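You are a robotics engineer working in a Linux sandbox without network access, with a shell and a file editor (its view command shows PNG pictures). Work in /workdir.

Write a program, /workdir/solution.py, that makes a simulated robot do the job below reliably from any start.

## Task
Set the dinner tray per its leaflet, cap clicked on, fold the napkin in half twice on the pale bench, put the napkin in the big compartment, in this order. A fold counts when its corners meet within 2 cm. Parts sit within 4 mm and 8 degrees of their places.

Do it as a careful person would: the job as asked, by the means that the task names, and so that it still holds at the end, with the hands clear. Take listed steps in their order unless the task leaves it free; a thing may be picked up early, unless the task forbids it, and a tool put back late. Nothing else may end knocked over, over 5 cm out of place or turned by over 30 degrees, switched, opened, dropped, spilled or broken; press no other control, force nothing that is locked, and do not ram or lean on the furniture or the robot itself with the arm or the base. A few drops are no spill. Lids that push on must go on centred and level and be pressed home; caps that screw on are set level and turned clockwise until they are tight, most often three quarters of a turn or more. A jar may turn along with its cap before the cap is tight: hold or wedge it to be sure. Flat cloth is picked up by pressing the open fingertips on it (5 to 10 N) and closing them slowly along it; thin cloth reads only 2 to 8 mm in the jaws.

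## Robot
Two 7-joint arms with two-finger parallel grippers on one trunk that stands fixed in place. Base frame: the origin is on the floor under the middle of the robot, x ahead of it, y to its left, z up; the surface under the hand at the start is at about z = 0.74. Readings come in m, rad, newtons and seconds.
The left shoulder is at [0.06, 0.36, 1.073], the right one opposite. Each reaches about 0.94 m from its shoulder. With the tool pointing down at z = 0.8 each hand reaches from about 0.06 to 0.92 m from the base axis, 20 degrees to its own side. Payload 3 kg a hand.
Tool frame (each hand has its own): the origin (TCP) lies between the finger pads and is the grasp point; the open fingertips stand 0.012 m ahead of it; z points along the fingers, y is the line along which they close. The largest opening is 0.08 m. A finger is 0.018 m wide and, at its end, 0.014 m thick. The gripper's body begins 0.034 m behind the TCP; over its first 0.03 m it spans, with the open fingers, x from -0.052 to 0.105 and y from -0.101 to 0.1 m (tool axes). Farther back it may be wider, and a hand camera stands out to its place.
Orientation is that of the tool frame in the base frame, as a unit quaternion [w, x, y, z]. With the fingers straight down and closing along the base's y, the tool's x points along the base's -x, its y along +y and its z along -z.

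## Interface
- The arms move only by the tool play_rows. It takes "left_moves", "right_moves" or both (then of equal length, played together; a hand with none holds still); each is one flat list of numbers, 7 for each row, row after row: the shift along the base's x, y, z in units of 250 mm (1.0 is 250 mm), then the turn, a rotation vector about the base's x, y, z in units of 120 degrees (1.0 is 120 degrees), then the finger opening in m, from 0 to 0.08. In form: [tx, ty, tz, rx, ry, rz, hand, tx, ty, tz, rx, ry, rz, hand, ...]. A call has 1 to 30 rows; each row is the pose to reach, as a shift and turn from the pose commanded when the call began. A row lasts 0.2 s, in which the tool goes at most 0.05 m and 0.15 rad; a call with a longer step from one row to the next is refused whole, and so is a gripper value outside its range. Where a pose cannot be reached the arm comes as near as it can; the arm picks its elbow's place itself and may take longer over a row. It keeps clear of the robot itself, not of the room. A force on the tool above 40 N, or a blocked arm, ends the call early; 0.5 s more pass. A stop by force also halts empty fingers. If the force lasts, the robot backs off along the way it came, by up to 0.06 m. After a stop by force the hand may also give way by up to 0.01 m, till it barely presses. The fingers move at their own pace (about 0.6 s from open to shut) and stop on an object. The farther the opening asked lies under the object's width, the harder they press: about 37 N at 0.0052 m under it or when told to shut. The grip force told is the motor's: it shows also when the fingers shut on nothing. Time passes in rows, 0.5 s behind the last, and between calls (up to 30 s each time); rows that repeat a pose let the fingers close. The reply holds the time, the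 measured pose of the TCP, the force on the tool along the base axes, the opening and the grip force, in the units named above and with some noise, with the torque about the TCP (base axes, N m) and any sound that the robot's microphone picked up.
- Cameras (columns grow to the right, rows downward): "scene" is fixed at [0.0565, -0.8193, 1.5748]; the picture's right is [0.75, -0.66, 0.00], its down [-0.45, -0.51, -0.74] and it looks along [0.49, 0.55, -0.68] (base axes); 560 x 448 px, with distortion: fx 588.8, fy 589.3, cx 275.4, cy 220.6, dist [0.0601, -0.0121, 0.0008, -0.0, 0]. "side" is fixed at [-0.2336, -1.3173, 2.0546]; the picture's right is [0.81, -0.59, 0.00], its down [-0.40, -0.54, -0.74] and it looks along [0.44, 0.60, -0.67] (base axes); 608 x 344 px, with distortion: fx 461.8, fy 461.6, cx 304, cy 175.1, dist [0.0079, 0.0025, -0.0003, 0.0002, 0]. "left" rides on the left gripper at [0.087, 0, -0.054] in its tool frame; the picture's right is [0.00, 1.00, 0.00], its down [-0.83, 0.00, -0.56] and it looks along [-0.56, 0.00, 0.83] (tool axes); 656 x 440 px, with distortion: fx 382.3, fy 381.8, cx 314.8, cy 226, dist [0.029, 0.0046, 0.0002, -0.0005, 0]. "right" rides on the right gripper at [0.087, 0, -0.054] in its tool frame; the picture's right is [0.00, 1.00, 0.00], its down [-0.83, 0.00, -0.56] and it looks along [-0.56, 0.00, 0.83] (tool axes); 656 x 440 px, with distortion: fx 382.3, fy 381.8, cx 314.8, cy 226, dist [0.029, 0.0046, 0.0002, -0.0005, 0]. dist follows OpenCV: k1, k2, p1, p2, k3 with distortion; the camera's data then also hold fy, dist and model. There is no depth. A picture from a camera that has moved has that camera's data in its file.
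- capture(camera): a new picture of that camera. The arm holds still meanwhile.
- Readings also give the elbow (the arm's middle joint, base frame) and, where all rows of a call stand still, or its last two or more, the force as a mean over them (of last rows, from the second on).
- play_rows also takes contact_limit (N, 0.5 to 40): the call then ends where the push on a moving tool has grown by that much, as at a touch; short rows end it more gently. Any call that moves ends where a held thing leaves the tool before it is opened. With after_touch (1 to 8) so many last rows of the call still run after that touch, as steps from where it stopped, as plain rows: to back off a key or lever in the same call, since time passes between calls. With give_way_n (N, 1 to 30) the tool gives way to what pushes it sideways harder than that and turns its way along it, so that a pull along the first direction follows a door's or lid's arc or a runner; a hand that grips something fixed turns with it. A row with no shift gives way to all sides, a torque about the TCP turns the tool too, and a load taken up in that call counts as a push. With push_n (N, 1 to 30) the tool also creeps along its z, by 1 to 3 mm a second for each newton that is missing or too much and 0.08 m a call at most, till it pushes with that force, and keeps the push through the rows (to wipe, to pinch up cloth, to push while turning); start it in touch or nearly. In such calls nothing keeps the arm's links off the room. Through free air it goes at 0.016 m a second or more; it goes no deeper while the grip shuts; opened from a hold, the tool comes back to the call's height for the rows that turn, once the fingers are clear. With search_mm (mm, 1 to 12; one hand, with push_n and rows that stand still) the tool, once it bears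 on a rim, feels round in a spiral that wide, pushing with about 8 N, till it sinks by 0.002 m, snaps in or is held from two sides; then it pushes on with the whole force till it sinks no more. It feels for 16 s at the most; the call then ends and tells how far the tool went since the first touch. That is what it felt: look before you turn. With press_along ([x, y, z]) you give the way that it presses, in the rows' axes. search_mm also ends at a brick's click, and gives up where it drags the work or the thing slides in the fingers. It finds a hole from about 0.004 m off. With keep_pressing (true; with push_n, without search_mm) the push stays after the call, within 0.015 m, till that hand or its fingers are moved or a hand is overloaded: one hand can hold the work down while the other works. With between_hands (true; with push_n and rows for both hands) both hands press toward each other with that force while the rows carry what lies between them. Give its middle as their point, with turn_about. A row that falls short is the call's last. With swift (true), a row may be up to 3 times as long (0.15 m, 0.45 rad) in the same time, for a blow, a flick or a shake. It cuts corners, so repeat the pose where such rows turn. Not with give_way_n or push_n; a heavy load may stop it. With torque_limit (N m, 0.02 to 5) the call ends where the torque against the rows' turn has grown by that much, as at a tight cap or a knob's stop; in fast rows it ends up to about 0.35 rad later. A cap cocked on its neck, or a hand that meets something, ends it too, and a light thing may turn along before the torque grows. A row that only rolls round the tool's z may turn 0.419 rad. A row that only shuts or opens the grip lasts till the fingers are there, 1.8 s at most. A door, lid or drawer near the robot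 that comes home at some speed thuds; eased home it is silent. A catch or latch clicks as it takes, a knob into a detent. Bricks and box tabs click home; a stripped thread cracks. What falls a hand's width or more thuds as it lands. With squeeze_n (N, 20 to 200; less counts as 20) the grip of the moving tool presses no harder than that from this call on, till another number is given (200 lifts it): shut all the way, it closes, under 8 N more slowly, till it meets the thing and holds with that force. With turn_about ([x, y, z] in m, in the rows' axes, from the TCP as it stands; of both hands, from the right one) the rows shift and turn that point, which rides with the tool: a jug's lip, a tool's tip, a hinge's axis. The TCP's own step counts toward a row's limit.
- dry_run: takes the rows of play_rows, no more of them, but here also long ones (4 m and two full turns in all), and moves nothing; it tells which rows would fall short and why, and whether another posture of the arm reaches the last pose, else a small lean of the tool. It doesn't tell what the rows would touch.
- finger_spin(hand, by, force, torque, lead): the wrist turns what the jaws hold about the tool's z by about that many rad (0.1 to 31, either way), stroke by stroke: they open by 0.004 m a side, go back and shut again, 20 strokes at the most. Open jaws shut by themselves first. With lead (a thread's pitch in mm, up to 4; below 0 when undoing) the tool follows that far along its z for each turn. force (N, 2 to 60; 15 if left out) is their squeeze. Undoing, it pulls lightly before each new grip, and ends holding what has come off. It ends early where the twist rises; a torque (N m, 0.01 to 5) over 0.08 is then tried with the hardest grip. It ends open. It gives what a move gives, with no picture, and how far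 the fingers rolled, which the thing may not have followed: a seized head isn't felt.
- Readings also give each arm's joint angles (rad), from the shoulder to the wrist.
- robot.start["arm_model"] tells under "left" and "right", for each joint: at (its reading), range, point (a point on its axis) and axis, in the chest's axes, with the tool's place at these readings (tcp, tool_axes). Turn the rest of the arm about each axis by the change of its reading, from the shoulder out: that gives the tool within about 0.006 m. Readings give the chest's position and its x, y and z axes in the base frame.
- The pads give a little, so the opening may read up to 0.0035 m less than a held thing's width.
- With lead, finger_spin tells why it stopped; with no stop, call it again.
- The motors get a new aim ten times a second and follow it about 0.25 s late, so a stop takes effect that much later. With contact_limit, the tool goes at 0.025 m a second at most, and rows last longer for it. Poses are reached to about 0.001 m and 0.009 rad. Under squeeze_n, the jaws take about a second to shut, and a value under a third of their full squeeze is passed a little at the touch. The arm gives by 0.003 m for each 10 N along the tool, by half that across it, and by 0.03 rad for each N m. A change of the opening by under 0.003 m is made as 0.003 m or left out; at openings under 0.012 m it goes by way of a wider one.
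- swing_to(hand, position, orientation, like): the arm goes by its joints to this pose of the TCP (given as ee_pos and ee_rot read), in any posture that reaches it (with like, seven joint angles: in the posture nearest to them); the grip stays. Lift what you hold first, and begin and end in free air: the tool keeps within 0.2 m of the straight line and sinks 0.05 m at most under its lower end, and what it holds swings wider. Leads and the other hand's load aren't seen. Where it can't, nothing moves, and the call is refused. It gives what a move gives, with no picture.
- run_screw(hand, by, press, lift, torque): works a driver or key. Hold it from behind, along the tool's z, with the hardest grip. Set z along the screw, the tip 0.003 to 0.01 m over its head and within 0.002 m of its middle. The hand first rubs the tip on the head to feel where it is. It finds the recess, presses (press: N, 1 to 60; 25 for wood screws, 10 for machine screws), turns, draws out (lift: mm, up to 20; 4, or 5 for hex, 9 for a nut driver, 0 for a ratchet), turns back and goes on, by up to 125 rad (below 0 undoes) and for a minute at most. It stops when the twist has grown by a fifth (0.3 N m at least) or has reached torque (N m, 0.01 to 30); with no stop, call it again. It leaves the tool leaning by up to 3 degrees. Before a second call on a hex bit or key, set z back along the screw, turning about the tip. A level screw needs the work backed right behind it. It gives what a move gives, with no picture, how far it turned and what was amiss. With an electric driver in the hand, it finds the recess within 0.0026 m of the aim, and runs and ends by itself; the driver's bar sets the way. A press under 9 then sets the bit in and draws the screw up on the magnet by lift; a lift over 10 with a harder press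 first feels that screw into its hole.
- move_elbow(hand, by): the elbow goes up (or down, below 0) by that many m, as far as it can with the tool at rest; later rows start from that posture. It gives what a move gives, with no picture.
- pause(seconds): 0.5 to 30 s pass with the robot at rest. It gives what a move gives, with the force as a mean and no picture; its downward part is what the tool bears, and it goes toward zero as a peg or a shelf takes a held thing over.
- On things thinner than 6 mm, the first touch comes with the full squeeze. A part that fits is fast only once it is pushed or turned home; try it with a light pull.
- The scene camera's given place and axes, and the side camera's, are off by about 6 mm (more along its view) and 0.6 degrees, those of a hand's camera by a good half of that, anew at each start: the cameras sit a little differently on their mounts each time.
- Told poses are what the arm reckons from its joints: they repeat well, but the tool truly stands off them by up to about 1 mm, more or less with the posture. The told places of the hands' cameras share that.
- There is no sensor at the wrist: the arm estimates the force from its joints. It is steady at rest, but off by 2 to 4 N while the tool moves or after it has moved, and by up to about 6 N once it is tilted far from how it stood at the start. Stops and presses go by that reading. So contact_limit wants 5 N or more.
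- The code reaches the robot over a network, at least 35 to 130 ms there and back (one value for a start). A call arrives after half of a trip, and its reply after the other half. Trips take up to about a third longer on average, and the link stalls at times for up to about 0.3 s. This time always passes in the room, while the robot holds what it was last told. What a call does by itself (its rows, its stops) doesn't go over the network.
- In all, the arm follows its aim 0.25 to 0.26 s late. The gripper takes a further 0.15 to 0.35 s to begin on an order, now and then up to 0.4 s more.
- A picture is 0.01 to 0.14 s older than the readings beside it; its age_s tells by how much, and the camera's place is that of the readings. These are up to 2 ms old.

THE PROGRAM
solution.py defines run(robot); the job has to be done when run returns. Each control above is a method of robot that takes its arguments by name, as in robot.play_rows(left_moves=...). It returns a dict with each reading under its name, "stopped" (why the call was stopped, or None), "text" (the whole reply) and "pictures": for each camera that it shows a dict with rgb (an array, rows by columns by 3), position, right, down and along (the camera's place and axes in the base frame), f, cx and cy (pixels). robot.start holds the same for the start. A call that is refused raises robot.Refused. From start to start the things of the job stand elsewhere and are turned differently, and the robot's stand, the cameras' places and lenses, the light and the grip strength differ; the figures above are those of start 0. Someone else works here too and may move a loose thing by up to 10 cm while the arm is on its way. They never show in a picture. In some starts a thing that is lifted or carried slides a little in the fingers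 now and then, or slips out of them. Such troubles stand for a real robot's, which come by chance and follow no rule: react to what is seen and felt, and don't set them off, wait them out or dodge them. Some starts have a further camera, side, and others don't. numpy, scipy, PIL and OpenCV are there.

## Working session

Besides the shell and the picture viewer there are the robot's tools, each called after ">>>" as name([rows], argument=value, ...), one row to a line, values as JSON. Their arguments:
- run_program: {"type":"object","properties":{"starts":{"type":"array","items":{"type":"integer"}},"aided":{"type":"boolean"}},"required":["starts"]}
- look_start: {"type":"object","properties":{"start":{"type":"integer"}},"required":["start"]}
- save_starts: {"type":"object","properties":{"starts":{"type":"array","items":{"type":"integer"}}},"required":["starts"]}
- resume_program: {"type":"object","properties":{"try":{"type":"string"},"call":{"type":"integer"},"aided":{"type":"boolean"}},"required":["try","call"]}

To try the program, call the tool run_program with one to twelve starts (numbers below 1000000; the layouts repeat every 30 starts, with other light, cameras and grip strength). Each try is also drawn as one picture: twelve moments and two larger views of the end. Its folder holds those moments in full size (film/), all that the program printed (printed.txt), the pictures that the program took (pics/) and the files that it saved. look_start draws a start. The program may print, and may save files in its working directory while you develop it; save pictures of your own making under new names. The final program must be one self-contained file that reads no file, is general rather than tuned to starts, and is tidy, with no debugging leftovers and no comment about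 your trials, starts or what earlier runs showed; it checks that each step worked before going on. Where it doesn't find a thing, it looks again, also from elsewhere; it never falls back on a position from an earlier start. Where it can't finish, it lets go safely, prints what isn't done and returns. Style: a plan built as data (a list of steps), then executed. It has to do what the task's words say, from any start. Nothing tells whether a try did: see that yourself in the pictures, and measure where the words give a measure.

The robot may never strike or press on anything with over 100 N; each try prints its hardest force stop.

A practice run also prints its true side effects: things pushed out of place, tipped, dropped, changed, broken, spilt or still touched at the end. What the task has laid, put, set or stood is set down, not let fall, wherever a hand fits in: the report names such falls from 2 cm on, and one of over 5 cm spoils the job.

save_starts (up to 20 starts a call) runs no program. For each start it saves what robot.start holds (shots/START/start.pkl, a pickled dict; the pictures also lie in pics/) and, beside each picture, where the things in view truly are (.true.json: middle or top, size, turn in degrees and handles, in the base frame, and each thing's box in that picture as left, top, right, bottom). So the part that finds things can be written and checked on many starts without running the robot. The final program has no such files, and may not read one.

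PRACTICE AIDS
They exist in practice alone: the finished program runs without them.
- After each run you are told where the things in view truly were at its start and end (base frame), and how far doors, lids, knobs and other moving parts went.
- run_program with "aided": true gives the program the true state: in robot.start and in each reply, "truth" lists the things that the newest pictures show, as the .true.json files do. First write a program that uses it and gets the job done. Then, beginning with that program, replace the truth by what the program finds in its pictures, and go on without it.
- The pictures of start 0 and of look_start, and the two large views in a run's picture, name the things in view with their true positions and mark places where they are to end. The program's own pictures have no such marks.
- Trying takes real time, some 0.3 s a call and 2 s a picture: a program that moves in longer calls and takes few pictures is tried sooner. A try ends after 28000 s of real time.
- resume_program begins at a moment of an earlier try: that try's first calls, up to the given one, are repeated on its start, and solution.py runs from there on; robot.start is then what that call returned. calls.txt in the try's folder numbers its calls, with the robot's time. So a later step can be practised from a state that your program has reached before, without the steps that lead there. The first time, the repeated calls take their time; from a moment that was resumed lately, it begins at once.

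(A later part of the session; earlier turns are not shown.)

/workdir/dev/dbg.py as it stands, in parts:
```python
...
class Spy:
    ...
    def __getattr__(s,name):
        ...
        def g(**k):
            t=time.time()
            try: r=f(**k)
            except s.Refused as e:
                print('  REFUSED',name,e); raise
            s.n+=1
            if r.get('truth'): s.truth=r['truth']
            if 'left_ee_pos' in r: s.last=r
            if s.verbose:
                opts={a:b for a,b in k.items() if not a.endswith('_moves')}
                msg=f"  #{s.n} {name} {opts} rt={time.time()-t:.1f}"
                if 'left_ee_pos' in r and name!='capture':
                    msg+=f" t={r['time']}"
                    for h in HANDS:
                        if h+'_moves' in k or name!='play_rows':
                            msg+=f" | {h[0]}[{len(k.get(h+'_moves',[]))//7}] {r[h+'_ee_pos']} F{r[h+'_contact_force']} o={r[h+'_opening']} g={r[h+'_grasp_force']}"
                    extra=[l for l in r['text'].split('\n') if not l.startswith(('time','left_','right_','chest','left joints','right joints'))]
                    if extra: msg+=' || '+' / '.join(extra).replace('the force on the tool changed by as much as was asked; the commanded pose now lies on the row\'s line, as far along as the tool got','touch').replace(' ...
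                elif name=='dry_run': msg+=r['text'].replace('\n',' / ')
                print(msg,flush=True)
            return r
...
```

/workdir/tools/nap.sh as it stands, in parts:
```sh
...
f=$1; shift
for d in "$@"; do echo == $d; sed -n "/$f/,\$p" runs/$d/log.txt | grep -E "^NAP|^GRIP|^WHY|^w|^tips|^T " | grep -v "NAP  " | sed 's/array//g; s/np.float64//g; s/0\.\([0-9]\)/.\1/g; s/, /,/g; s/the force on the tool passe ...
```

>>> run_program(starts=[0,1,2,3,5,6,7,8,9,10,12,20], aided=true)

```text
start 0: the program crashed; ended at 76 s after 36 calls; force stops 0; side effects: none; picture: runs/057_start0/film.png
truly, at the start (base frame, m): tea cup middle [0.459, 0.168, 0.78], turned -90.0 degrees; dipping dish middle [0.459, 0.086, 0.757], turned -90.0 degrees; vinegar flask middle [0.459, 0.01, 0.779], turned -90.0 degrees; tea cup lid middle [0.537, 0.128, 0.758], turned -90.0 degrees; walnut chopstick middle [0.37, 0.088, 0.759], turned -90.0 degrees; walnut chopstick middle [0.404, 0.088, 0.759], turned -90.0 degrees; flask cap middle [0.537, 0.038, 0.754], turned -90.0 degrees; napkin middle [0.672, 0.264, 0.757], its own corners [[0.613, 0.327, 0.741], [0.594, 0.187, 0.741], [0.751, 0.198, 0.741], [0.734, 0.344, 0.741]], 25% lying open; pale bench top [0.696, -0.25, 0.74], turned -90.0 degrees; big compartment top [0.576, -0.525, 0.745], turned -90.0 degrees; bamboo peg middle [0.597, 0.525, 0.791], turned -90.0 degrees; bamboo peg middle [0.553, 0.525, 0.791], turned -90.0 degrees; bamboo peg middle [0.509, 0.525, 0.791], turned -90.0 degrees; chopstick cup middle [0.686, 0.548, 0.79], turned -90.0 degrees; bamboo peg middle [0.597, 0.57, 0.791], turned -90.0 degrees; bamboo peg middle [0.465, 0.525, 0.791], turned -90.0 degrees
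truly, at the end (base frame, m): tea cup middle [0.428, -0.45, 0.781], turned -90.0 degrees; dipping dish middle [0.428, -0.525, 0.758], turned -50.0 degrees; vinegar flask middle [0.428, -0.6, 0.78], turned -45.0 degrees; tea cup lid middle [0.428, -0.45, 0.825], turned -120.0 degrees; walnut chopstick middle [0.37, 0.088, 0.759], turned -90.0 degrees; walnut chopstick middle [0.404, 0.088, 0.759], turned -90.0 degrees; flask cap middle [0.537, 0.038, 0.754], turned -90.0 degrees; napkin middle [0.672, 0.264, 0.757], its own corners [[0.613, 0.327, 0.741], [0.594, 0.187, 0.741], [0.751, 0.198, 0.741], [0.734, 0.344, 0.741]], 25% lying open; pale bench top [0.696, -0.25, 0.74], turned -90.0 degrees; big compartment top [0.576, -0.525, 0.745], turned -90.0 degrees; grey prep tray middle [0.462, 0.088, 0.748], turned -90.0 degrees; bamboo peg middle [0.553, 0.525, 0.791], turned -90.0 degrees; chopstick cup middle [0.686, 0.548, 0.79], turned -90.0 degrees; bamboo peg middle [0.509, 0.525, 0.791], turned -90.0 degrees; bamboo peg middle [0.465, 0.525, 0.791], turned -90.0 degrees; bamboo peg middle [0.553, 0.57, 0.791], turned -90.0 degrees
Traceback (most recent call last):
  File "solution.py", line 8, in run
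    C=spreadP(L,xl,-0.21+dx,dx); print('T laid at',L.robot.n)
  File "/workdir/dev/pipe.py", line 18, in spreadP
    C=L.cap('left','heap')
  File "/workdir/dev/pipe.py", line 6, in cap
    if keep and c in HANDS: s.rec.append((tag,c,r['pictures'][c],s.robot.truth,{k:v for k,v in r.items() if k.startswith(('left','right'))}))
KeyError: 'left'

start 1: the program crashed; ended at 74 s after 36 calls; force stops 0; side effects: none; picture: runs/057_start1/film.png
truly, at the start (base frame, m): tea cup middle [0.444, 0.179, 0.78], turned -92.0 degrees; dipping dish middle [0.441, 0.097, 0.757], turned -92.0 degrees; vinegar flask middle [0.439, 0.021, 0.779], turned -92.0 degrees; tea cup lid middle [0.52, 0.137, 0.758], turned -92.0 degrees; walnut chopstick middle [0.352, 0.102, 0.759], turned -92.0 degrees; walnut chopstick middle [0.386, 0.101, 0.759], turned -92.0 degrees; flask cap middle [0.518, 0.047, 0.754], turned -92.0 degrees; napkin middle [0.672, 0.264, 0.757], its own corners [[0.613, 0.327, 0.741], [0.594, 0.187, 0.741], [0.751, 0.198, 0.741], [0.734, 0.344, 0.741]], 25% lying open; pale bench top [0.696, -0.25, 0.74], turned -90.0 degrees; big compartment top [0.576, -0.525, 0.745], turned -90.0 degrees; grey prep tray middle [0.444, 0.099, 0.748], turned -92.0 degrees; bamboo peg middle [0.553, 0.525, 0.791], turned -90.0 degrees; bamboo peg middle [0.597, 0.525, 0.791], turned -90.0 degrees; bamboo peg middle [0.509, 0.525, 0.791], turned -90.0 degrees; bamboo peg middle [0.465, 0.525, 0.791], turned -90.0 degrees; dinner tray leaflet middle [0.876, -0.372, 0.873], turned -92.0 degrees
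truly, at the end (base frame, m): tea cup middle [0.429, -0.45, 0.781], turned -92.0 degrees; dipping dish middle [0.428, -0.525, 0.758], turned -51.0 degrees; vinegar flask middle [0.429, -0.599, 0.78], turned -47.0 degrees; tea cup lid middle [0.429, -0.449, 0.825], turned -123.0 degrees; walnut chopstick middle [0.352, 0.102, 0.759], turned -92.0 degrees; walnut chopstick middle [0.386, 0.101, 0.759], turned -92.0 degrees; flask cap middle [0.518, 0.047, 0.754], turned -92.0 degrees; napkin middle [0.672, 0.264, 0.757], its own corners [[0.613, 0.327, 0.741], [0.594, 0.187, 0.741], [0.751, 0.198, 0.741], [0.734, 0.344, 0.741]], 25% lying open; pale bench top [0.696, -0.25, 0.74], turned -90.0 degrees; big compartment top [0.576, -0.525, 0.745], turned -90.0 degrees; grey prep tray middle [0.444, 0.099, 0.748], turned -92.0 degrees; bamboo peg middle [0.597, 0.525, 0.791], turned -90.0 degrees; bamboo peg middle [0.553, 0.525, 0.791], turned -90.0 degrees; chopstick cup middle [0.686, 0.548, 0.79], turned -90.0 degrees; bamboo peg middle [0.509, 0.525, 0.791], turned -90.0 degrees; bamboo peg middle [0.465, 0.525, 0.791], turned -90.0 degrees
Traceback (most recent call last):
  File "solution.py", line 8, in run
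    C=spreadP(L,xl,-0.21+dx,dx); print('T laid at',L.robot.n)
  File "/workdir/dev/pipe.py", line 18, in spreadP
    C=L.cap('left','heap')
  File "/workdir/dev/pipe.py", line 6, in cap
    if keep and c in HANDS: s.rec.append((tag,c,r['pictures'][c],s.robot.truth,{k:v for k,v in r.items() if k.startswith(('left','right'))}))
KeyError: 'left'

start 2: the program crashed; ended at 70 s after 36 calls; force stops 0; side effects: none; picture: runs/057_start2/film.png
truly, at the start (base frame, m): tea cup middle [0.449, 0.182, 0.78], turned -95.0 degrees; dipping dish middle [0.442, 0.1, 0.757], turned -95.0 degrees; vinegar flask middle [0.435, 0.024, 0.779], turned -95.0 degrees; tea cup lid middle [0.523, 0.135, 0.758], turned -95.0 degrees; walnut chopstick middle [0.353, 0.109, 0.759], turned -95.0 degrees; walnut chopstick middle [0.387, 0.107, 0.759], turned -95.0 degrees; flask cap middle [0.515, 0.045, 0.754], turned -95.0 degrees; napkin middle [0.672, 0.264, 0.757], its own corners [[0.613, 0.327, 0.741], [0.594, 0.187, 0.741], [0.751, 0.198, 0.741], [0.734, 0.344, 0.741]], 25% lying open; pale bench top [0.696, -0.25, 0.74], turned -90.0 degrees; big compartment top [0.576, -0.525, 0.745], turned -90.0 degrees; dinner tray leaflet middle [0.768, -0.142, 0.873], turned -82.0 degrees; grey prep tray middle [0.445, 0.102, 0.748], turned -95.0 degrees; bamboo peg middle [0.509, 0.525, 0.791], turned -90.0 degrees; bamboo peg middle [0.553, 0.525, 0.791], turned -90.0 degrees; bamboo peg middle [0.465, 0.525, 0.791], turned -90.0 degrees; bamboo peg middle [0.597, 0.525, 0.791], turned -90.0 degrees
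truly, at the end (base frame, m): tea cup middle [0.428, -0.449, 0.781], turned -95.0 degrees; dipping dish middle [0.428, -0.525, 0.758], turned -55.0 degrees; vinegar flask middle [0.428, -0.598, 0.78], turned -50.0 degrees; tea cup lid middle [0.428, -0.449, 0.825], turned -125.0 degrees; walnut chopstick middle [0.353, 0.109, 0.759], turned -95.0 degrees; walnut chopstick middle [0.387, 0.107, 0.759], turned -95.0 degrees; flask cap middle [0.515, 0.045, 0.754], turned -95.0 degrees; napkin middle [0.672, 0.264, 0.757], its own corners [[0.613, 0.327, 0.741], [0.594, 0.187, 0.741], [0.751, 0.198, 0.741], [0.734, 0.344, 0.741]], 25% lying open; pale bench top [0.696, -0.25, 0.74], turned -90.0 degrees; big compartment top [0.576, -0.525, 0.745], turned -90.0 degrees; dinner tray leaflet middle [0.768, -0.142, 0.873], turned -82.0 degrees; grey prep tray middle [0.445, 0.102, 0.748], turned -95.0 degrees; bamboo peg middle [0.597, 0.525, 0.791], turned -90.0 degrees; bamboo peg middle [0.553, 0.525, 0.791], turned -90.0 degrees; chopstick cup middle [0.686, 0.548, 0.79], turned -90.0 degrees; bamboo peg middle [0.509, 0.525, 0.791], turned -90.0 degrees
Traceback (most recent call last):
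  File "solution.py", line 8, in run
    C=spreadP(L,xl,-0.21+dx,dx); print('T laid at',L.robot.n)
  File "/workdir/dev/pipe.py", line 18, in spreadP
    C=L.cap('left','heap')
  File "/workdir/dev/pipe.py", line 6, in cap
    if keep and c in HANDS: s.rec.append((tag,c,r['pictures'][c],s.robot.truth,{k:v for k,v in r.items() if k.startswith(('left','right'))}))
KeyError: 'left'

start 3: the program crashed; ended at 71 s after 36 calls; force stops 0; side effects: none; picture: runs/057_start3/film.png
truly, at the start (base frame, m): tea cup middle [0.434, 0.193, 0.78], turned -90.0 degrees; dipping dish middle [0.434, 0.111, 0.757], turned -90.0 degrees; vinegar flask middle [0.433, 0.035, 0.779], turned -90.0 degrees; tea cup lid middle [0.512, 0.152, 0.758], turned -90.0 degrees; walnut chopstick middle [0.345, 0.113, 0.759], turned -90.0 degrees; walnut chopstick middle [0.379, 0.113, 0.759], turned -90.0 degrees; flask cap middle [0.511, 0.062, 0.754], turned -90.0 degrees; napkin middle [0.672, 0.265, 0.757], its own corners [[0.613, 0.327, 0.741], [0.594, 0.187, 0.741], [0.751, 0.199, 0.741], [0.734, 0.344, 0.741]], 25% lying open; pale bench top [0.696, -0.25, 0.74], turned -90.0 degrees; big compartment top [0.576, -0.525, 0.745], turned -90.0 degrees; dinner tray leaflet middle [0.826, -0.26, 0.873], turned -95.0 degrees; grey prep tray middle [0.437, 0.113, 0.748], turned -90.0 degrees; bamboo peg middle [0.509, 0.525, 0.791], turned -90.0 degrees; bamboo peg middle [0.553, 0.525, 0.791], turned -90.0 degrees; bamboo peg middle [0.465, 0.525, 0.791], turned -90.0 degrees; bamboo peg middle [0.597, 0.525, 0.791], turned -90.0 degrees
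truly, at the end (base frame, m): tea cup middle [0.428, -0.45, 0.781], turned -90.0 degrees; dipping dish middle [0.428, -0.525, 0.758], turned -51.0 degrees; vinegar flask middle [0.427, -0.601, 0.78], turned -45.0 degrees; tea cup lid middle [0.428, -0.45, 0.825], turned -119.0 degrees; walnut chopstick middle [0.345, 0.113, 0.759], turned -90.0 degrees; walnut chopstick middle [0.379, 0.113, 0.759], turned -90.0 degrees; flask cap middle [0.511, 0.062, 0.754], turned -90.0 degrees; napkin middle [0.672, 0.265, 0.757], its own corners [[0.613, 0.327, 0.741], [0.594, 0.187, 0.741], [0.751, 0.199, 0.741], [0.734, 0.344, 0.741]], 25% lying open; pale bench top [0.696, -0.25, 0.74], turned -90.0 degrees; big compartment top [0.576, -0.525, 0.745], turned -90.0 degrees; grey prep tray middle [0.437, 0.113, 0.748], turned -90.0 degrees; dinner tray leaflet middle [0.826, -0.26, 0.873], turned -95.0 degrees; chopstick cup middle [0.686, 0.548, 0.79], turned -90.0 degrees; bamboo peg middle [0.597, 0.57, 0.791], turned -90.0 degrees; bamboo peg middle [0.465, 0.525, 0.791], turned -90.0 degrees; peg block middle [0.531, 0.548, 0.749], turned -90.0 degrees
Traceback (most recent call last):
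  File "solution.py", line 8, in run
    C=spreadP(L,xl,-0.21+dx,dx); print('T laid at',L.robot.n)
  File "/workdir/dev/pipe.py", line 18, in spreadP
    C=L.cap('left','heap')
  File "/workdir/dev/pipe.py", line 6, in cap
    if keep and c in HANDS: s.rec.append((tag,c,r['pictures'][c],s.robot.truth,{k:v for k,v in r.items() if k.startswith(('left','right'))}))
KeyError: 'left'

start 5: the program crashed; ended at 76 s after 36 calls; force stops 0; side effects: none; picture: runs/057_start5/film.png
truly, at the start (base frame, m): tea cup middle [0.445, 0.169, 0.78], turned -91.0 degrees; dipping dish middle [0.444, 0.087, 0.757], turned -91.0 degrees; vinegar flask middle [0.442, 0.011, 0.779], turned -91.0 degrees; tea cup lid middle [0.522, 0.128, 0.758], turned -91.0 degrees; walnut chopstick middle [0.355, 0.09, 0.759], turned -91.0 degrees; walnut chopstick middle [0.389, 0.089, 0.759], turned -91.0 degrees; flask cap middle [0.521, 0.038, 0.754], turned -91.0 degrees; napkin middle [0.672, 0.264, 0.757], its own corners [[0.613, 0.327, 0.741], [0.594, 0.187, 0.741], [0.751, 0.198, 0.741], [0.734, 0.344, 0.741]], 25% lying open; pale bench top [0.696, -0.25, 0.74], turned -90.0 degrees; big compartment top [0.576, -0.525, 0.745], turned -90.0 degrees; grey prep tray middle [0.447, 0.089, 0.748], turned -91.0 degrees; dinner tray leaflet middle [0.857, -0.282, 0.873], turned -105.0 degrees; bamboo peg middle [0.509, 0.525, 0.791], turned -90.0 degrees; bamboo peg middle [0.553, 0.525, 0.791], turned -90.0 degrees; dinner tray middle [0.521, -0.525, 0.748], turned -90.0 degrees; bamboo peg middle [0.597, 0.525, 0.791], turned -90.0 degrees
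truly, at the end (base frame, m): tea cup middle [0.429, -0.45, 0.781], turned -90.0 degrees; dipping dish middle [0.428, -0.525, 0.758], turned -51.0 degrees; vinegar flask middle [0.427, -0.599, 0.78], turned -46.0 degrees; tea cup lid middle [0.437, -0.36, 0.754], turned -119.0 degrees; walnut chopstick middle [0.355, 0.09, 0.759], turned -91.0 degrees; walnut chopstick middle [0.389, 0.089, 0.759], turned -91.0 degrees; flask cap middle [0.521, 0.038, 0.754], turned -91.0 degrees; napkin middle [0.672, 0.264, 0.757], its own corners [[0.613, 0.327, 0.741], [0.594, 0.187, 0.741], [0.751, 0.198, 0.741], [0.734, 0.344, 0.741]], 25% lying open; pale bench top [0.696, -0.25, 0.74], turned -90.0 degrees; big compartment top [0.576, -0.525, 0.745], turned -90.0 degrees; grey prep tray middle [0.447, 0.089, 0.748], turned -91.0 degrees; chopstick cup middle [0.686, 0.548, 0.79], turned -90.0 degrees; dinner tray leaflet middle [0.857, -0.282, 0.873], turned -105.0 degrees; peg block middle [0.531, 0.547, 0.749], turned -90.0 degrees; dinner tray middle [0.521, -0.525, 0.748], turned -90.0 degrees
Traceback (most recent call last):
  File "solution.py", line 8, in run
    C=spreadP(L,xl,-0.21+dx,dx); print('T laid at',L.robot.n)
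  File "/workdir/dev/pipe.py", line 18, in spreadP
    C=L.cap('left','heap')
  File "/workdir/dev/pipe.py", line 6, in cap
    if keep and c in HANDS: s.rec.append((tag,c,r['pictures'][c],s.robot.truth,{k:v for k,v in r.items() if k.startswith(('left','right'))}))
KeyError: 'left'

start 6: the program crashed; ended at 117 s after 43 calls; force stops 0; side effects: none; picture: runs/057_start6/film.png
truly, at the start (base frame, m): tea cup middle [0.442, 0.18, 0.78], turned -86.0 degrees; dipping dish middle [0.449, 0.098, 0.757], turned -86.0 degrees; vinegar flask middle [0.455, 0.022, 0.779], turned -86.0 degrees; tea cup lid middle [0.523, 0.146, 0.758], turned -86.0 degrees; walnut chopstick middle [0.36, 0.093, 0.759], turned -86.0 degrees; walnut chopstick middle [0.394, 0.096, 0.759], turned -86.0 degrees; flask cap middle [0.53, 0.057, 0.754], turned -86.0 degrees; napkin middle [0.672, 0.265, 0.757], its own corners [[0.613, 0.327, 0.741], [0.594, 0.187, 0.741], [0.751, 0.199, 0.741], [0.734, 0.344, 0.741]], 25% lying open; pale bench top [0.696, -0.25, 0.74], turned -90.0 degrees; big compartment top [0.576, -0.525, 0.745], turned -90.0 degrees; bamboo peg middle [0.553, 0.525, 0.791], turned -90.0 degrees; bamboo peg middle [0.597, 0.525, 0.791], turned -90.0 degrees; bamboo peg middle [0.509, 0.525, 0.791], turned -90.0 degrees; bamboo peg middle [0.465, 0.525, 0.791], turned -90.0 degrees; bamboo peg middle [0.553, 0.57, 0.791], turned -90.0 degrees; bamboo peg middle [0.597, 0.57, 0.791], turned -90.0 degrees
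truly, at the end (base frame, m): tea cup middle [0.435, 0.178, 0.78], turned -71.0 degrees; dipping dish middle [0.429, -0.526, 0.758], turned -45.0 degrees; vinegar flask middle [0.459, 0.121, 0.763], turned -136.0 degrees; tea cup lid middle [0.437, -0.448, 0.761], turned -68.0 degrees; walnut chopstick middle [0.342, 0.096, 0.747], turned -84.0 degrees; walnut chopstick middle [0.356, 0.103, 0.759], turned -86.0 degrees; flask cap middle [0.53, 0.057, 0.754], turned -86.0 degrees; napkin middle [0.672, 0.265, 0.757], its own corners [[0.613, 0.327, 0.741], [0.594, 0.187, 0.741], [0.751, 0.199, 0.741], [0.734, 0.344, 0.741]], 25% lying open; pale bench top [0.696, -0.25, 0.74], turned -90.0 degrees; big compartment top [0.576, -0.525, 0.745], turned -90.0 degrees; grey prep tray middle [0.452, 0.1, 0.748], turned -86.0 degrees; dinner tray leaflet middle [0.823, -0.16, 0.873], turned -88.0 degrees; bamboo peg middle [0.597, 0.525, 0.791], turned -90.0 degrees; bamboo peg middle [0.553, 0.525, 0.791], turned -90.0 degrees; chopstick cup middle [0.686, 0.548, 0.79], turned -90.0 degrees; bamboo peg middle [0.509, 0.525, 0.791], turned -90.0 degrees
Traceback (most recent call last):
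  File "solution.py", line 8, in run
    C=spreadP(L,xl,-0.21+dx,dx); print('T laid at',L.robot.n)
  File "/workdir/dev/pipe.py", line 18, in spreadP
    C=L.cap('left','heap')
  File "/workdir/dev/pipe.py", line 6, in cap
    if keep and c in HANDS: s.rec.append((tag,c,r['pictures'][c],s.robot.truth,{k:v for k,v in r.items() if k.startswith(('left','right'))}))
KeyError: 'left'

start 7: the program crashed; ended at 74 s after 36 calls; force stops 0; side effects: none; picture: runs/057_start7/film.png
truly, at the start (base frame, m): tea cup middle [0.453, 0.169, 0.78], turned -91.0 degrees; dipping dish middle [0.451, 0.087, 0.757], turned -91.0 degrees; vinegar flask middle [0.449, 0.011, 0.779], turned -91.0 degrees; tea cup lid middle [0.53, 0.127, 0.758], turned -91.0 degrees; walnut chopstick middle [0.362, 0.091, 0.759], turned -91.0 degrees; walnut chopstick middle [0.396, 0.09, 0.759], turned -91.0 degrees; flask cap middle [0.528, 0.037, 0.754], turned -91.0 degrees; napkin middle [0.672, 0.265, 0.757], its own corners [[0.613, 0.327, 0.741], [0.594, 0.187, 0.741], [0.751, 0.199, 0.741], [0.734, 0.344, 0.741]], 25% lying open; pale bench top [0.696, -0.25, 0.74], turned -90.0 degrees; big compartment top [0.576, -0.525, 0.745], turned -90.0 degrees; dinner tray leaflet middle [0.846, -0.253, 0.873], turned -84.0 degrees; grey prep tray middle [0.454, 0.089, 0.748], turned -91.0 degrees; dinner tray middle [0.521, -0.525, 0.748], turned -90.0 degrees; chopstick cup middle [0.686, 0.548, 0.79], turned -90.0 degrees
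truly, at the end (base frame, m): tea cup middle [0.427, -0.449, 0.781], turned -91.0 degrees; dipping dish middle [0.428, -0.525, 0.758], turned -52.0 degrees; vinegar flask middle [0.428, -0.601, 0.78], turned -46.0 degrees; tea cup lid middle [0.427, -0.449, 0.825], turned -121.0 degrees; walnut chopstick middle [0.362, 0.091, 0.759], turned -91.0 degrees; walnut chopstick middle [0.396, 0.09, 0.759], turned -91.0 degrees; flask cap middle [0.528, 0.037, 0.754], turned -91.0 degrees; napkin middle [0.672, 0.265, 0.757], its own corners [[0.613, 0.327, 0.741], [0.594, 0.187, 0.741], [0.751, 0.199, 0.741], [0.734, 0.344, 0.741]], 25% lying open; pale bench top [0.696, -0.25, 0.74], turned -90.0 degrees; big compartment top [0.576, -0.525, 0.745], turned -90.0 degrees; grey prep tray middle [0.454, 0.089, 0.748], turned -91.0 degrees; chopstick cup middle [0.686, 0.548, 0.79], turned -90.0 degrees; dinner tray leaflet middle [0.846, -0.253, 0.873], turned -84.0 degrees; dinner tray middle [0.521, -0.525, 0.748], turned -90.0 degrees
Traceback (most recent call last):
  File "solution.py", line 8, in run
    C=spreadP(L,xl,-0.21+dx,dx); print('T laid at',L.robot.n)
  File "/workdir/dev/pipe.py", line 18, in spreadP
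    C=L.cap('left','heap')
  File "/workdir/dev/pipe.py", line 6, in cap
    if keep and c in HANDS: s.rec.append((tag,c,r['pictures'][c],s.robot.truth,{k:v for k,v in r.items() if k.startswith(('left','right'))}))
KeyError: 'left'

start 8: the program crashed; ended at 71 s after 36 calls; force stops 0; side effects: none; picture: runs/057_start8/film.png
truly, at the start (base frame, m): tea cup middle [0.448, 0.187, 0.78], turned -91.0 degrees; dipping dish middle [0.447, 0.105, 0.757], turned -91.0 degrees; vinegar flask middle [0.447, 0.029, 0.779], turned -91.0 degrees; tea cup lid middle [0.526, 0.146, 0.758], turned -91.0 degrees; walnut chopstick middle [0.358, 0.108, 0.759], turned -91.0 degrees; walnut chopstick middle [0.392, 0.108, 0.759], turned -91.0 degrees; flask cap middle [0.525, 0.056, 0.754], turned -91.0 degrees; napkin middle [0.672, 0.265, 0.757], its own corners [[0.613, 0.327, 0.741], [0.594, 0.187, 0.741], [0.751, 0.199, 0.741], [0.734, 0.344, 0.741]], 25% lying open; pale bench top [0.696, -0.25, 0.74], turned -90.0 degrees; big compartment top [0.576, -0.525, 0.745], turned -90.0 degrees; grey prep tray middle [0.45, 0.107, 0.748], turned -91.0 degrees; dinner tray leaflet middle [0.857, -0.216, 0.873], turned -100.0 degrees; bamboo peg middle [0.509, 0.525, 0.791], turned -90.0 degrees; bamboo peg middle [0.465, 0.525, 0.791], turned -90.0 degrees; bamboo peg middle [0.553, 0.525, 0.791], turned -90.0 degrees; bamboo peg middle [0.597, 0.525, 0.791], turned -90.0 degrees
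truly, at the end (base frame, m): tea cup middle [0.428, -0.449, 0.781], turned -90.0 degrees; dipping dish middle [0.429, -0.525, 0.758], turned -51.0 degrees; vinegar flask middle [0.429, -0.601, 0.78], turned -45.0 degrees; tea cup lid middle [0.428, -0.45, 0.825], turned -121.0 degrees; walnut chopstick middle [0.358, 0.108, 0.759], turned -91.0 degrees; walnut chopstick middle [0.392, 0.108, 0.759], turned -91.0 degrees; flask cap middle [0.525, 0.056, 0.754], turned -91.0 degrees; napkin middle [0.672, 0.265, 0.757], its own corners [[0.613, 0.327, 0.741], [0.594, 0.187, 0.741], [0.751, 0.199, 0.741], [0.734, 0.344, 0.741]], 25% lying open; pale bench top [0.696, -0.25, 0.74], turned -90.0 degrees; big compartment top [0.576, -0.525, 0.745], turned -90.0 degrees; grey prep tray middle [0.45, 0.107, 0.748], turned -91.0 degrees; bamboo peg middle [0.597, 0.525, 0.791], turned -90.0 degrees; bamboo peg middle [0.553, 0.525, 0.791], turned -90.0 degrees; chopstick cup middle [0.686, 0.548, 0.79], turned -90.0 degrees; bamboo peg middle [0.509, 0.525, 0.791], turned -90.0 degrees; dinner tray leaflet middle [0.857, -0.216, 0.873], turned -100.0 degrees
Traceback (most recent call last):
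  File "solution.py", line 8, in run
    C=spreadP(L,xl,-0.21+dx,dx); print('T laid at',L.robot.n)
  File "/workdir/dev/pipe.py", line 18, in spreadP
    C=L.cap('left','heap')
  File "/workdir/dev/pipe.py", line 6, in cap
    if keep and c in HANDS: s.rec.append((tag,c,r['pictures'][c],s.robot.truth,{k:v for k,v in r.items() if k.startswith(('left','right'))}))
KeyError: 'left'

start 9: the program crashed; ended at 72 s after 36 calls; force stops 1, the hardest at 40 N; side effects: none; picture: runs/057_start9/film.png
truly, at the start (base frame, m): tea cup middle [0.429, 0.186, 0.78], turned -89.0 degrees; dipping dish middle [0.43, 0.104, 0.757], turned -89.0 degrees; vinegar flask middle [0.431, 0.028, 0.779], turned -89.0 degrees; tea cup lid middle [0.507, 0.147, 0.758], turned -89.0 degrees; walnut chopstick middle [0.341, 0.105, 0.759], turned -89.0 degrees; walnut chopstick middle [0.375, 0.105, 0.759], turned -89.0 degrees; flask cap middle [0.508, 0.057, 0.754], turned -89.0 degrees; napkin middle [0.672, 0.265, 0.757], its own corners [[0.613, 0.327, 0.741], [0.594, 0.187, 0.741], [0.751, 0.199, 0.741], [0.734, 0.344, 0.741]], 25% lying open; pale bench top [0.696, -0.25, 0.74], turned -90.0 degrees; big compartment top [0.576, -0.525, 0.745], turned -90.0 degrees; dinner tray leaflet middle [0.87, -0.243, 0.873], turned -84.0 degrees; bamboo peg middle [0.597, 0.525, 0.791], turned -90.0 degrees; bamboo peg middle [0.553, 0.525, 0.791], turned -90.0 degrees; dinner tray middle [0.521, -0.525, 0.748], turned -90.0 degrees; bamboo peg middle [0.509, 0.525, 0.791], turned -90.0 degrees; chopstick cup middle [0.686, 0.548, 0.79], turned -90.0 degrees
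truly, at the end (base frame, m): tea cup middle [0.428, -0.45, 0.781], turned -90.0 degrees; dipping dish middle [0.441, 0.148, 0.757], turned -79.0 degrees; vinegar flask middle [0.429, -0.599, 0.78], turned -44.0 degrees; tea cup lid middle [0.427, -0.45, 0.825], turned -119.0 degrees; walnut chopstick middle [0.341, 0.105, 0.759], turned -89.0 degrees; walnut chopstick middle [0.375, 0.105, 0.759], turned -89.0 degrees; flask cap middle [0.508, 0.057, 0.754], turned -89.0 degrees; napkin middle [0.672, 0.265, 0.757], its own corners [[0.613, 0.327, 0.741], [0.594, 0.187, 0.741], [0.751, 0.199, 0.741], [0.734, 0.344, 0.741]], 25% lying open; pale bench top [0.696, -0.25, 0.74], turned -90.0 degrees; big compartment top [0.576, -0.525, 0.745], turned -90.0 degrees; grey prep tray middle [0.433, 0.106, 0.748], turned -89.0 degrees; bamboo peg middle [0.597, 0.525, 0.791], turned -90.0 degrees; bamboo peg middle [0.553, 0.525, 0.791], turned -90.0 degrees; chopstick cup middle [0.686, 0.548, 0.79], turned -90.0 degrees; bamboo peg middle [0.509, 0.525, 0.791], turned -90.0 degrees; bamboo peg middle [0.597, 0.57, 0.791], turned -90.0 degrees
Traceback (most recent call last):
  File "solution.py", line 8, in run
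    C=spreadP(L,xl,-0.21+dx,dx); print('T laid at',L.robot.n)
  File "/workdir/dev/pipe.py", line 18, in spreadP
    C=L.cap('left','heap')
  File "/workdir/dev/pipe.py", line 6, in cap
    if keep and c in HANDS: s.rec.append((tag,c,r['pictures'][c],s.robot.truth,{k:v for k,v in r.items() if k.startswith(('left','right'))}))
KeyError: 'left'

start 10: the program crashed; ended at 70 s after 36 calls; force stops 0; side effects: none; picture: runs/057_start10/film.png
truly, at the start (base frame, m): tea cup middle [0.456, 0.187, 0.78], turned -95.0 degrees; dipping dish middle [0.448, 0.105, 0.757], turned -95.0 degrees; vinegar flask middle [0.441, 0.03, 0.779], turned -95.0 degrees; tea cup lid middle [0.53, 0.14, 0.758], turned -95.0 degrees; walnut chopstick middle [0.36, 0.116, 0.759], turned -95.0 degrees; walnut chopstick middle [0.394, 0.112, 0.759], turned -95.0 degrees; flask cap middle [0.521, 0.05, 0.754], turned -95.0 degrees; napkin middle [0.672, 0.265, 0.757], its own corners [[0.613, 0.327, 0.741], [0.594, 0.187, 0.741], [0.751, 0.199, 0.741], [0.734, 0.344, 0.741]], 25% lying open; pale bench top [0.696, -0.25, 0.74], turned -90.0 degrees; big compartment top [0.576, -0.525, 0.745], turned -90.0 degrees; grey prep tray middle [0.451, 0.107, 0.748], turned -95.0 degrees; bamboo peg middle [0.597, 0.525, 0.791], turned -90.0 degrees; bamboo peg middle [0.553, 0.525, 0.791], turned -90.0 degrees; bamboo peg middle [0.509, 0.525, 0.791], turned -90.0 degrees; dinner tray middle [0.521, -0.525, 0.748], turned -90.0 degrees; bamboo peg middle [0.465, 0.525, 0.791], turned -90.0 degrees
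truly, at the end (base frame, m): tea cup middle [0.428, -0.45, 0.781], turned -96.0 degrees; dipping dish middle [0.428, -0.525, 0.758], turned -56.0 degrees; vinegar flask middle [0.429, -0.6, 0.78], turned -51.0 degrees; tea cup lid middle [0.428, -0.45, 0.825], turned -125.0 degrees; walnut chopstick middle [0.36, 0.116, 0.759], turned -95.0 degrees; walnut chopstick middle [0.394, 0.112, 0.759], turned -95.0 degrees; flask cap middle [0.521, 0.05, 0.754], turned -95.0 degrees; napkin middle [0.672, 0.265, 0.757], its own corners [[0.613, 0.327, 0.741], [0.594, 0.187, 0.741], [0.751, 0.199, 0.741], [0.734, 0.344, 0.741]], 25% lying open; pale bench top [0.696, -0.25, 0.74], turned -90.0 degrees; big compartment top [0.576, -0.525, 0.745], turned -90.0 degrees; grey prep tray middle [0.451, 0.107, 0.748], turned -95.0 degrees; bamboo peg middle [0.597, 0.525, 0.791], turned -90.0 degrees; bamboo peg middle [0.553, 0.525, 0.791], turned -90.0 degrees; chopstick cup middle [0.686, 0.548, 0.79], turned -90.0 degrees; bamboo peg middle [0.509, 0.525, 0.791], turned -90.0 degrees; bamboo peg middle [0.597, 0.57, 0.791], turned -90.0 degrees
Traceback (most recent call last):
  File "solution.py", line 8, in run
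    C=spreadP(L,xl,-0.21+dx,dx); print('T laid at',L.robot.n)
  File "/workdir/dev/pipe.py", line 18, in spreadP
    C=L.cap('left','heap')
  File "/workdir/dev/pipe.py", line 6, in cap
    if keep and c in HANDS: s.rec.append((tag,c,r['pictures'][c],s.robot.truth,{k:v for k,v in r.items() if k.startswith(('left','right'))}))
KeyError: 'left'

start 12: the program crashed; ended at 70 s after 36 calls; force stops 0; side effects: none; picture: runs/057_start12/film.png
truly, at the start (base frame, m): tea cup middle [0.441, 0.177, 0.78], turned -93.0 degrees; dipping dish middle [0.438, 0.095, 0.757], turned -93.0 degrees; vinegar flask middle [0.434, 0.019, 0.779], turned -93.0 degrees; tea cup lid middle [0.517, 0.133, 0.758], turned -93.0 degrees; walnut chopstick middle [0.349, 0.101, 0.759], turned -93.0 degrees; walnut chopstick middle [0.383, 0.1, 0.759], turned -93.0 degrees; flask cap middle [0.513, 0.044, 0.754], turned -93.0 degrees; napkin middle [0.672, 0.265, 0.757], its own corners [[0.613, 0.327, 0.741], [0.594, 0.187, 0.741], [0.751, 0.199, 0.741], [0.734, 0.344, 0.741]], 25% lying open; pale bench top [0.696, -0.25, 0.74], turned -90.0 degrees; big compartment top [0.576, -0.525, 0.745], turned -90.0 degrees; grey prep tray middle [0.441, 0.097, 0.748], turned -93.0 degrees; dinner tray leaflet middle [0.748, -0.129, 0.873], turned -89.0 degrees; bamboo peg middle [0.597, 0.525, 0.791], turned -90.0 degrees; bamboo peg middle [0.553, 0.525, 0.791], turned -90.0 degrees; bamboo peg middle [0.509, 0.525, 0.791], turned -90.0 degrees; bamboo peg middle [0.465, 0.525, 0.791], turned -90.0 degrees
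truly, at the end (base frame, m): tea cup middle [0.429, -0.45, 0.781], turned -93.0 degrees; dipping dish middle [0.428, -0.525, 0.758], turned -53.0 degrees; vinegar flask middle [0.428, -0.6, 0.78], turned -48.0 degrees; tea cup lid middle [0.428, -0.45, 0.825], turned -122.0 degrees; walnut chopstick middle [0.349, 0.101, 0.759], turned -93.0 degrees; walnut chopstick middle [0.383, 0.1, 0.759], turned -93.0 degrees; flask cap middle [0.513, 0.044, 0.754], turned -93.0 degrees; napkin middle [0.672, 0.265, 0.757], its own corners [[0.613, 0.327, 0.741], [0.594, 0.187, 0.741], [0.751, 0.199, 0.741], [0.734, 0.344, 0.741]], 25% lying open; pale bench top [0.696, -0.25, 0.74], turned -90.0 degrees; big compartment top [0.576, -0.525, 0.745], turned -90.0 degrees; dinner tray leaflet middle [0.748, -0.129, 0.873], turned -89.0 degrees; grey prep tray middle [0.441, 0.097, 0.748], turned -93.0 degrees; bamboo peg middle [0.597, 0.525, 0.791], turned -90.0 degrees; bamboo peg middle [0.553, 0.525, 0.791], turned -90.0 degrees; chopstick cup middle [0.686, 0.548, 0.79], turned -90.0 degrees; bamboo peg middle [0.509, 0.525, 0.791], turned -90.0 degrees
Traceback (most recent call last):
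  File "solution.py", line 8, in run
    C=spreadP(L,xl,-0.21+dx,dx); print('T laid at',L.robot.n)
  File "/workdir/dev/pipe.py", line 18, in spreadP
    C=L.cap('left','heap')
  File "/workdir/dev/pipe.py", line 6, in cap
    if keep and c in HANDS: s.rec.append((tag,c,r['pictures'][c],s.robot.truth,{k:v for k,v in r.items() if k.startswith(('left','right'))}))
KeyError: 'left'

start 20: the program crashed; ended at 72 s after 36 calls; force stops 0; side effects: none; picture: runs/057_start20/film.png
truly, at the start (base frame, m): tea cup middle [0.495, 0.222, 0.78], turned -86.0 degrees; dipping dish middle [0.5, 0.14, 0.757], turned -86.0 degrees; vinegar flask middle [0.505, 0.064, 0.779], turned -86.0 degrees; tea cup lid middle [0.576, 0.187, 0.758], turned -86.0 degrees; walnut chopstick middle [0.411, 0.137, 0.759], turned -86.0 degrees; walnut chopstick middle [0.445, 0.139, 0.759], turned -86.0 degrees; flask cap middle [0.581, 0.097, 0.754], turned -86.0 degrees; napkin middle [0.722, 0.315, 0.757], its own corners [[0.663, 0.377, 0.741], [0.644, 0.237, 0.741], [0.801, 0.249, 0.741], [0.784, 0.394, 0.741]], 25% lying open; pale bench top [0.746, -0.2, 0.74], turned -90.0 degrees; big compartment top [0.626, -0.475, 0.745], turned -90.0 degrees; grey prep tray middle [0.503, 0.142, 0.748], turned -86.0 degrees; bamboo peg middle [0.515, 0.575, 0.791], turned -90.0 degrees; bamboo peg middle [0.559, 0.575, 0.791], turned -90.0 degrees; bamboo peg middle [0.603, 0.575, 0.791], turned -90.0 degrees; bamboo peg middle [0.647, 0.575, 0.791], turned -90.0 degrees; bamboo peg middle [0.515, 0.62, 0.791], turned -90.0 degrees
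truly, at the end (base frame, m): tea cup middle [0.478, -0.399, 0.781], turned -86.0 degrees; dipping dish middle [0.478, -0.474, 0.758], turned -46.0 degrees; vinegar flask middle [0.478, -0.548, 0.78], turned -41.0 degrees; tea cup lid middle [0.478, -0.399, 0.825], turned -116.0 degrees; walnut chopstick middle [0.411, 0.137, 0.759], turned -86.0 degrees; walnut chopstick middle [0.445, 0.139, 0.759], turned -86.0 degrees; flask cap middle [0.581, 0.097, 0.754], turned -86.0 degrees; napkin middle [0.722, 0.315, 0.757], its own corners [[0.663, 0.377, 0.741], [0.644, 0.237, 0.741], [0.801, 0.249, 0.741], [0.784, 0.394, 0.741]], 25% lying open; pale bench top [0.746, -0.2, 0.74], turned -90.0 degrees; big compartment top [0.626, -0.475, 0.745], turned -90.0 degrees; bamboo peg middle [0.647, 0.575, 0.791], turned -90.0 degrees; grey prep tray middle [0.503, 0.142, 0.748], turned -86.0 degrees; bamboo peg middle [0.603, 0.575, 0.791], turned -90.0 degrees; chopstick cup middle [0.736, 0.598, 0.79], turned -90.0 degrees; bamboo peg middle [0.559, 0.575, 0.791], turned -90.0 degrees; bamboo peg middle [0.647, 0.62, 0.791], turned -90.0 degrees
Traceback (most recent call last):
  File "solution.py", line 8, in run
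    C=spreadP(L,xl,-0.21+dx,dx); print('T laid at',L.robot.n)
  File "/workdir/dev/pipe.py", line 18, in spreadP
    C=L.cap('left','heap')
  File "/workdir/dev/pipe.py", line 6, in cap
    if keep and c in HANDS: s.rec.append((tag,c,r['pictures'][c],s.robot.truth,{k:v for k,v in r.items() if k.startswith(('left','right'))}))
KeyError: 'left'
```

```bash
cd /workdir; for d in $(ls runs | grep ^057); do echo == $d; grep -E "^NAP (laid|fold1|low2 |fold2|end)|^WHY|^T (xl|held|rel)|Trace|Error" runs/$d/log.txt runs/$d/printed.txt -h | sed 's/NAP \([a-z0-9]*\) (\[\[.*\]\], /\1 (/; s/np.float64//g' | cut -c1-150; done
```

```text
== 057_start0
T xl 0.71
Traceback (most recent call last):
KeyError: 'left'
== 057_start1
T xl 0.7722298908851322
Traceback (most recent call last):
KeyError: 'left'
== 057_start10
T xl 0.71
Traceback (most recent call last):
KeyError: 'left'
== 057_start12
T xl 0.6478496920655786
Traceback (most recent call last):
KeyError: 'left'
== 057_start2
T xl 0.6432127801648247
Traceback (most recent call last):
KeyError: 'left'
== 057_start20
T xl 0.71
Traceback (most recent call last):
KeyError: 'left'
== 057_start3
T xl 0.7115645056571382
Traceback (most recent call last):
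KeyError: 'left'
== 057_start5
T xl 0.7094361582915756
Traceback (most recent call last):
KeyError: 'left'
== 057_start6
T xl 0.71
Traceback (most recent call last):
KeyError: 'left'
== 057_start7
T xl 0.7280776598107543
Traceback (most recent call last):
KeyError: 'left'
== 057_start8
T xl 0.7254999345242665
Traceback (most recent call last):
KeyError: 'left'
== 057_start9
T xl 0.7520776598107544
Traceback (most recent call last):
KeyError: 'left'
```

```bash
cd /workdir; python3 - <<'E'
import re
s=open('dev/dbg.py').read()
s=s.replace("            if 'left_ee_pos' in r: s.last=r\n","            if 'left_ee_pos' in r: s.last=r\n            if name=='capture': s.pic=r\n")
open('dev/dbg.py','w').write(s)
s=open('dev/pipe.py').read()
s=s.replace("r['pictures'][c]","s.robot.pic['pictures'][c]")
open('dev/pipe.py','w').write(s)
E
for s in 5 6 9; do echo == $s; cat runs/057_start$s/calls.txt | tr '\n' ';' | cut -c1-900; echo; done; python3 -c "
import pickle;r=pickle.load(open('runs/010_start0/rec.pkl','rb'));print(r[0][0],r[0][1],r[0][2].keys())"
```

```text
== 5
1 0.1 s capture;2 2.6 s play_rows;3 3.4 s play_rows;4 3.6 s capture;5 5.8 s play_rows;6 7.5 s play_rows;7 9.4 s play_rows;8 14.8 s play_rows;9 16.8 s play_rows;10 18.4 s play_rows;11 22.4 s play_rows;12 22.5 s capture;13 24.7 s play_rows;14 26.4 s play_rows;15 28.3 s play_rows;16 33.6 s play_rows;17 35.5 s play_rows;18 37.3 s play_rows;19 41.0 s play_rows;20 41.1 s capture;21 42.7 s play_rows;22 44.5 s play_rows;23 45.9 s play_rows;24 50.1 s play_rows;25 54.0 s play_rows;26 55.9 s play_rows;27 59.2 s play_rows;28 59.3 s capture;29 60.8 s play_rows;30 62.4 s play_rows;31 64.1 s play_rows;32 69.3 s play_rows;33 71.2 s play_rows;34 73.0 s play_rows;35 76.2 s play_rows;36 76.4 s capture;

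== 6
1 0.1 s capture;2 2.1 s play_rows;3 2.9 s play_rows;4 3.0 s capture;5 5.2 s play_rows;6 6.8 s play_rows;7 8.7 s play_rows;8 10.3 s play_rows;9 16.1 s play_rows;10 21.9 s play_rows;11 27.7 s play_rows;12 33.5 s play_rows;13 38.5 s play_rows;14 40.3 s play_rows;15 43.5 s play_rows;16 43.6 s capture;17 45.0 s play_rows;18 46.6 s play_rows;19 48.5 s play_rows;20 53.7 s play_rows;21 55.5 s play_rows;22 57.3 s play_rows;23 60.9 s play_rows;24 61.0 s capture;25 62.4 s play_rows;26 64.0 s play_rows;27 65.3 s play_rows;28 70.2 s play_rows;29 71.9 s play_rows;30 73.7 s play_rows;31 77.7 s play_rows;32 77.9 s capture;33 79.8 s play_rows;34 81.4 s play_rows;35 83.3 s play_rows;36 85.0 s play_rows;37 91.6 s play_rows;38 98.2 s play_rows;39 104.8 s play_rows;40 110.8 s play_rows;41 113.4 s play_rows;42 117.1 s play_rows;43 117.2 s capture;

== 9
1 0.1 s capture;2 2.7 s play_rows;3 3.4 s play_rows;4 3.5 s capture;5 5.7 s play_rows;6 7.2 s play_rows;7 9.3 s play_rows;8 14.5 s play_rows;9 16.4 s play_rows;10 18.1 s play_rows;11 21.3 s play_rows;12 21.4 s capture;13 22.9 s play_rows;14 24.6 s play_rows;15 26.4 s play_rows;16 31.3 s play_rows;17 33.0 s play_rows;18 34.8 s play_rows;19 38.4 s play_rows;20 38.4 s capture;21 39.8 s play_rows;22 41.4 s play_rows;23 42.7 s play_rows;24 47.6 s play_rows;25 49.6 s play_rows;26 51.4 s play_rows;27 54.6 s play_rows;28 54.6 s capture;29 56.0 s play_rows;30 57.6 s play_rows;31 59.9 s play_rows;32 65.0 s play_rows;33 66.9 s play_rows;34 68.6 s play_rows;35 72.3 s play_rows;36 72.4 s capture;

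survey_tray right dict_keys(['position', 'right', 'down', 'along', 'f', 'cx', 'cy', 'fy', 'dist', 'model', 'age_s', 'rgb'])
```

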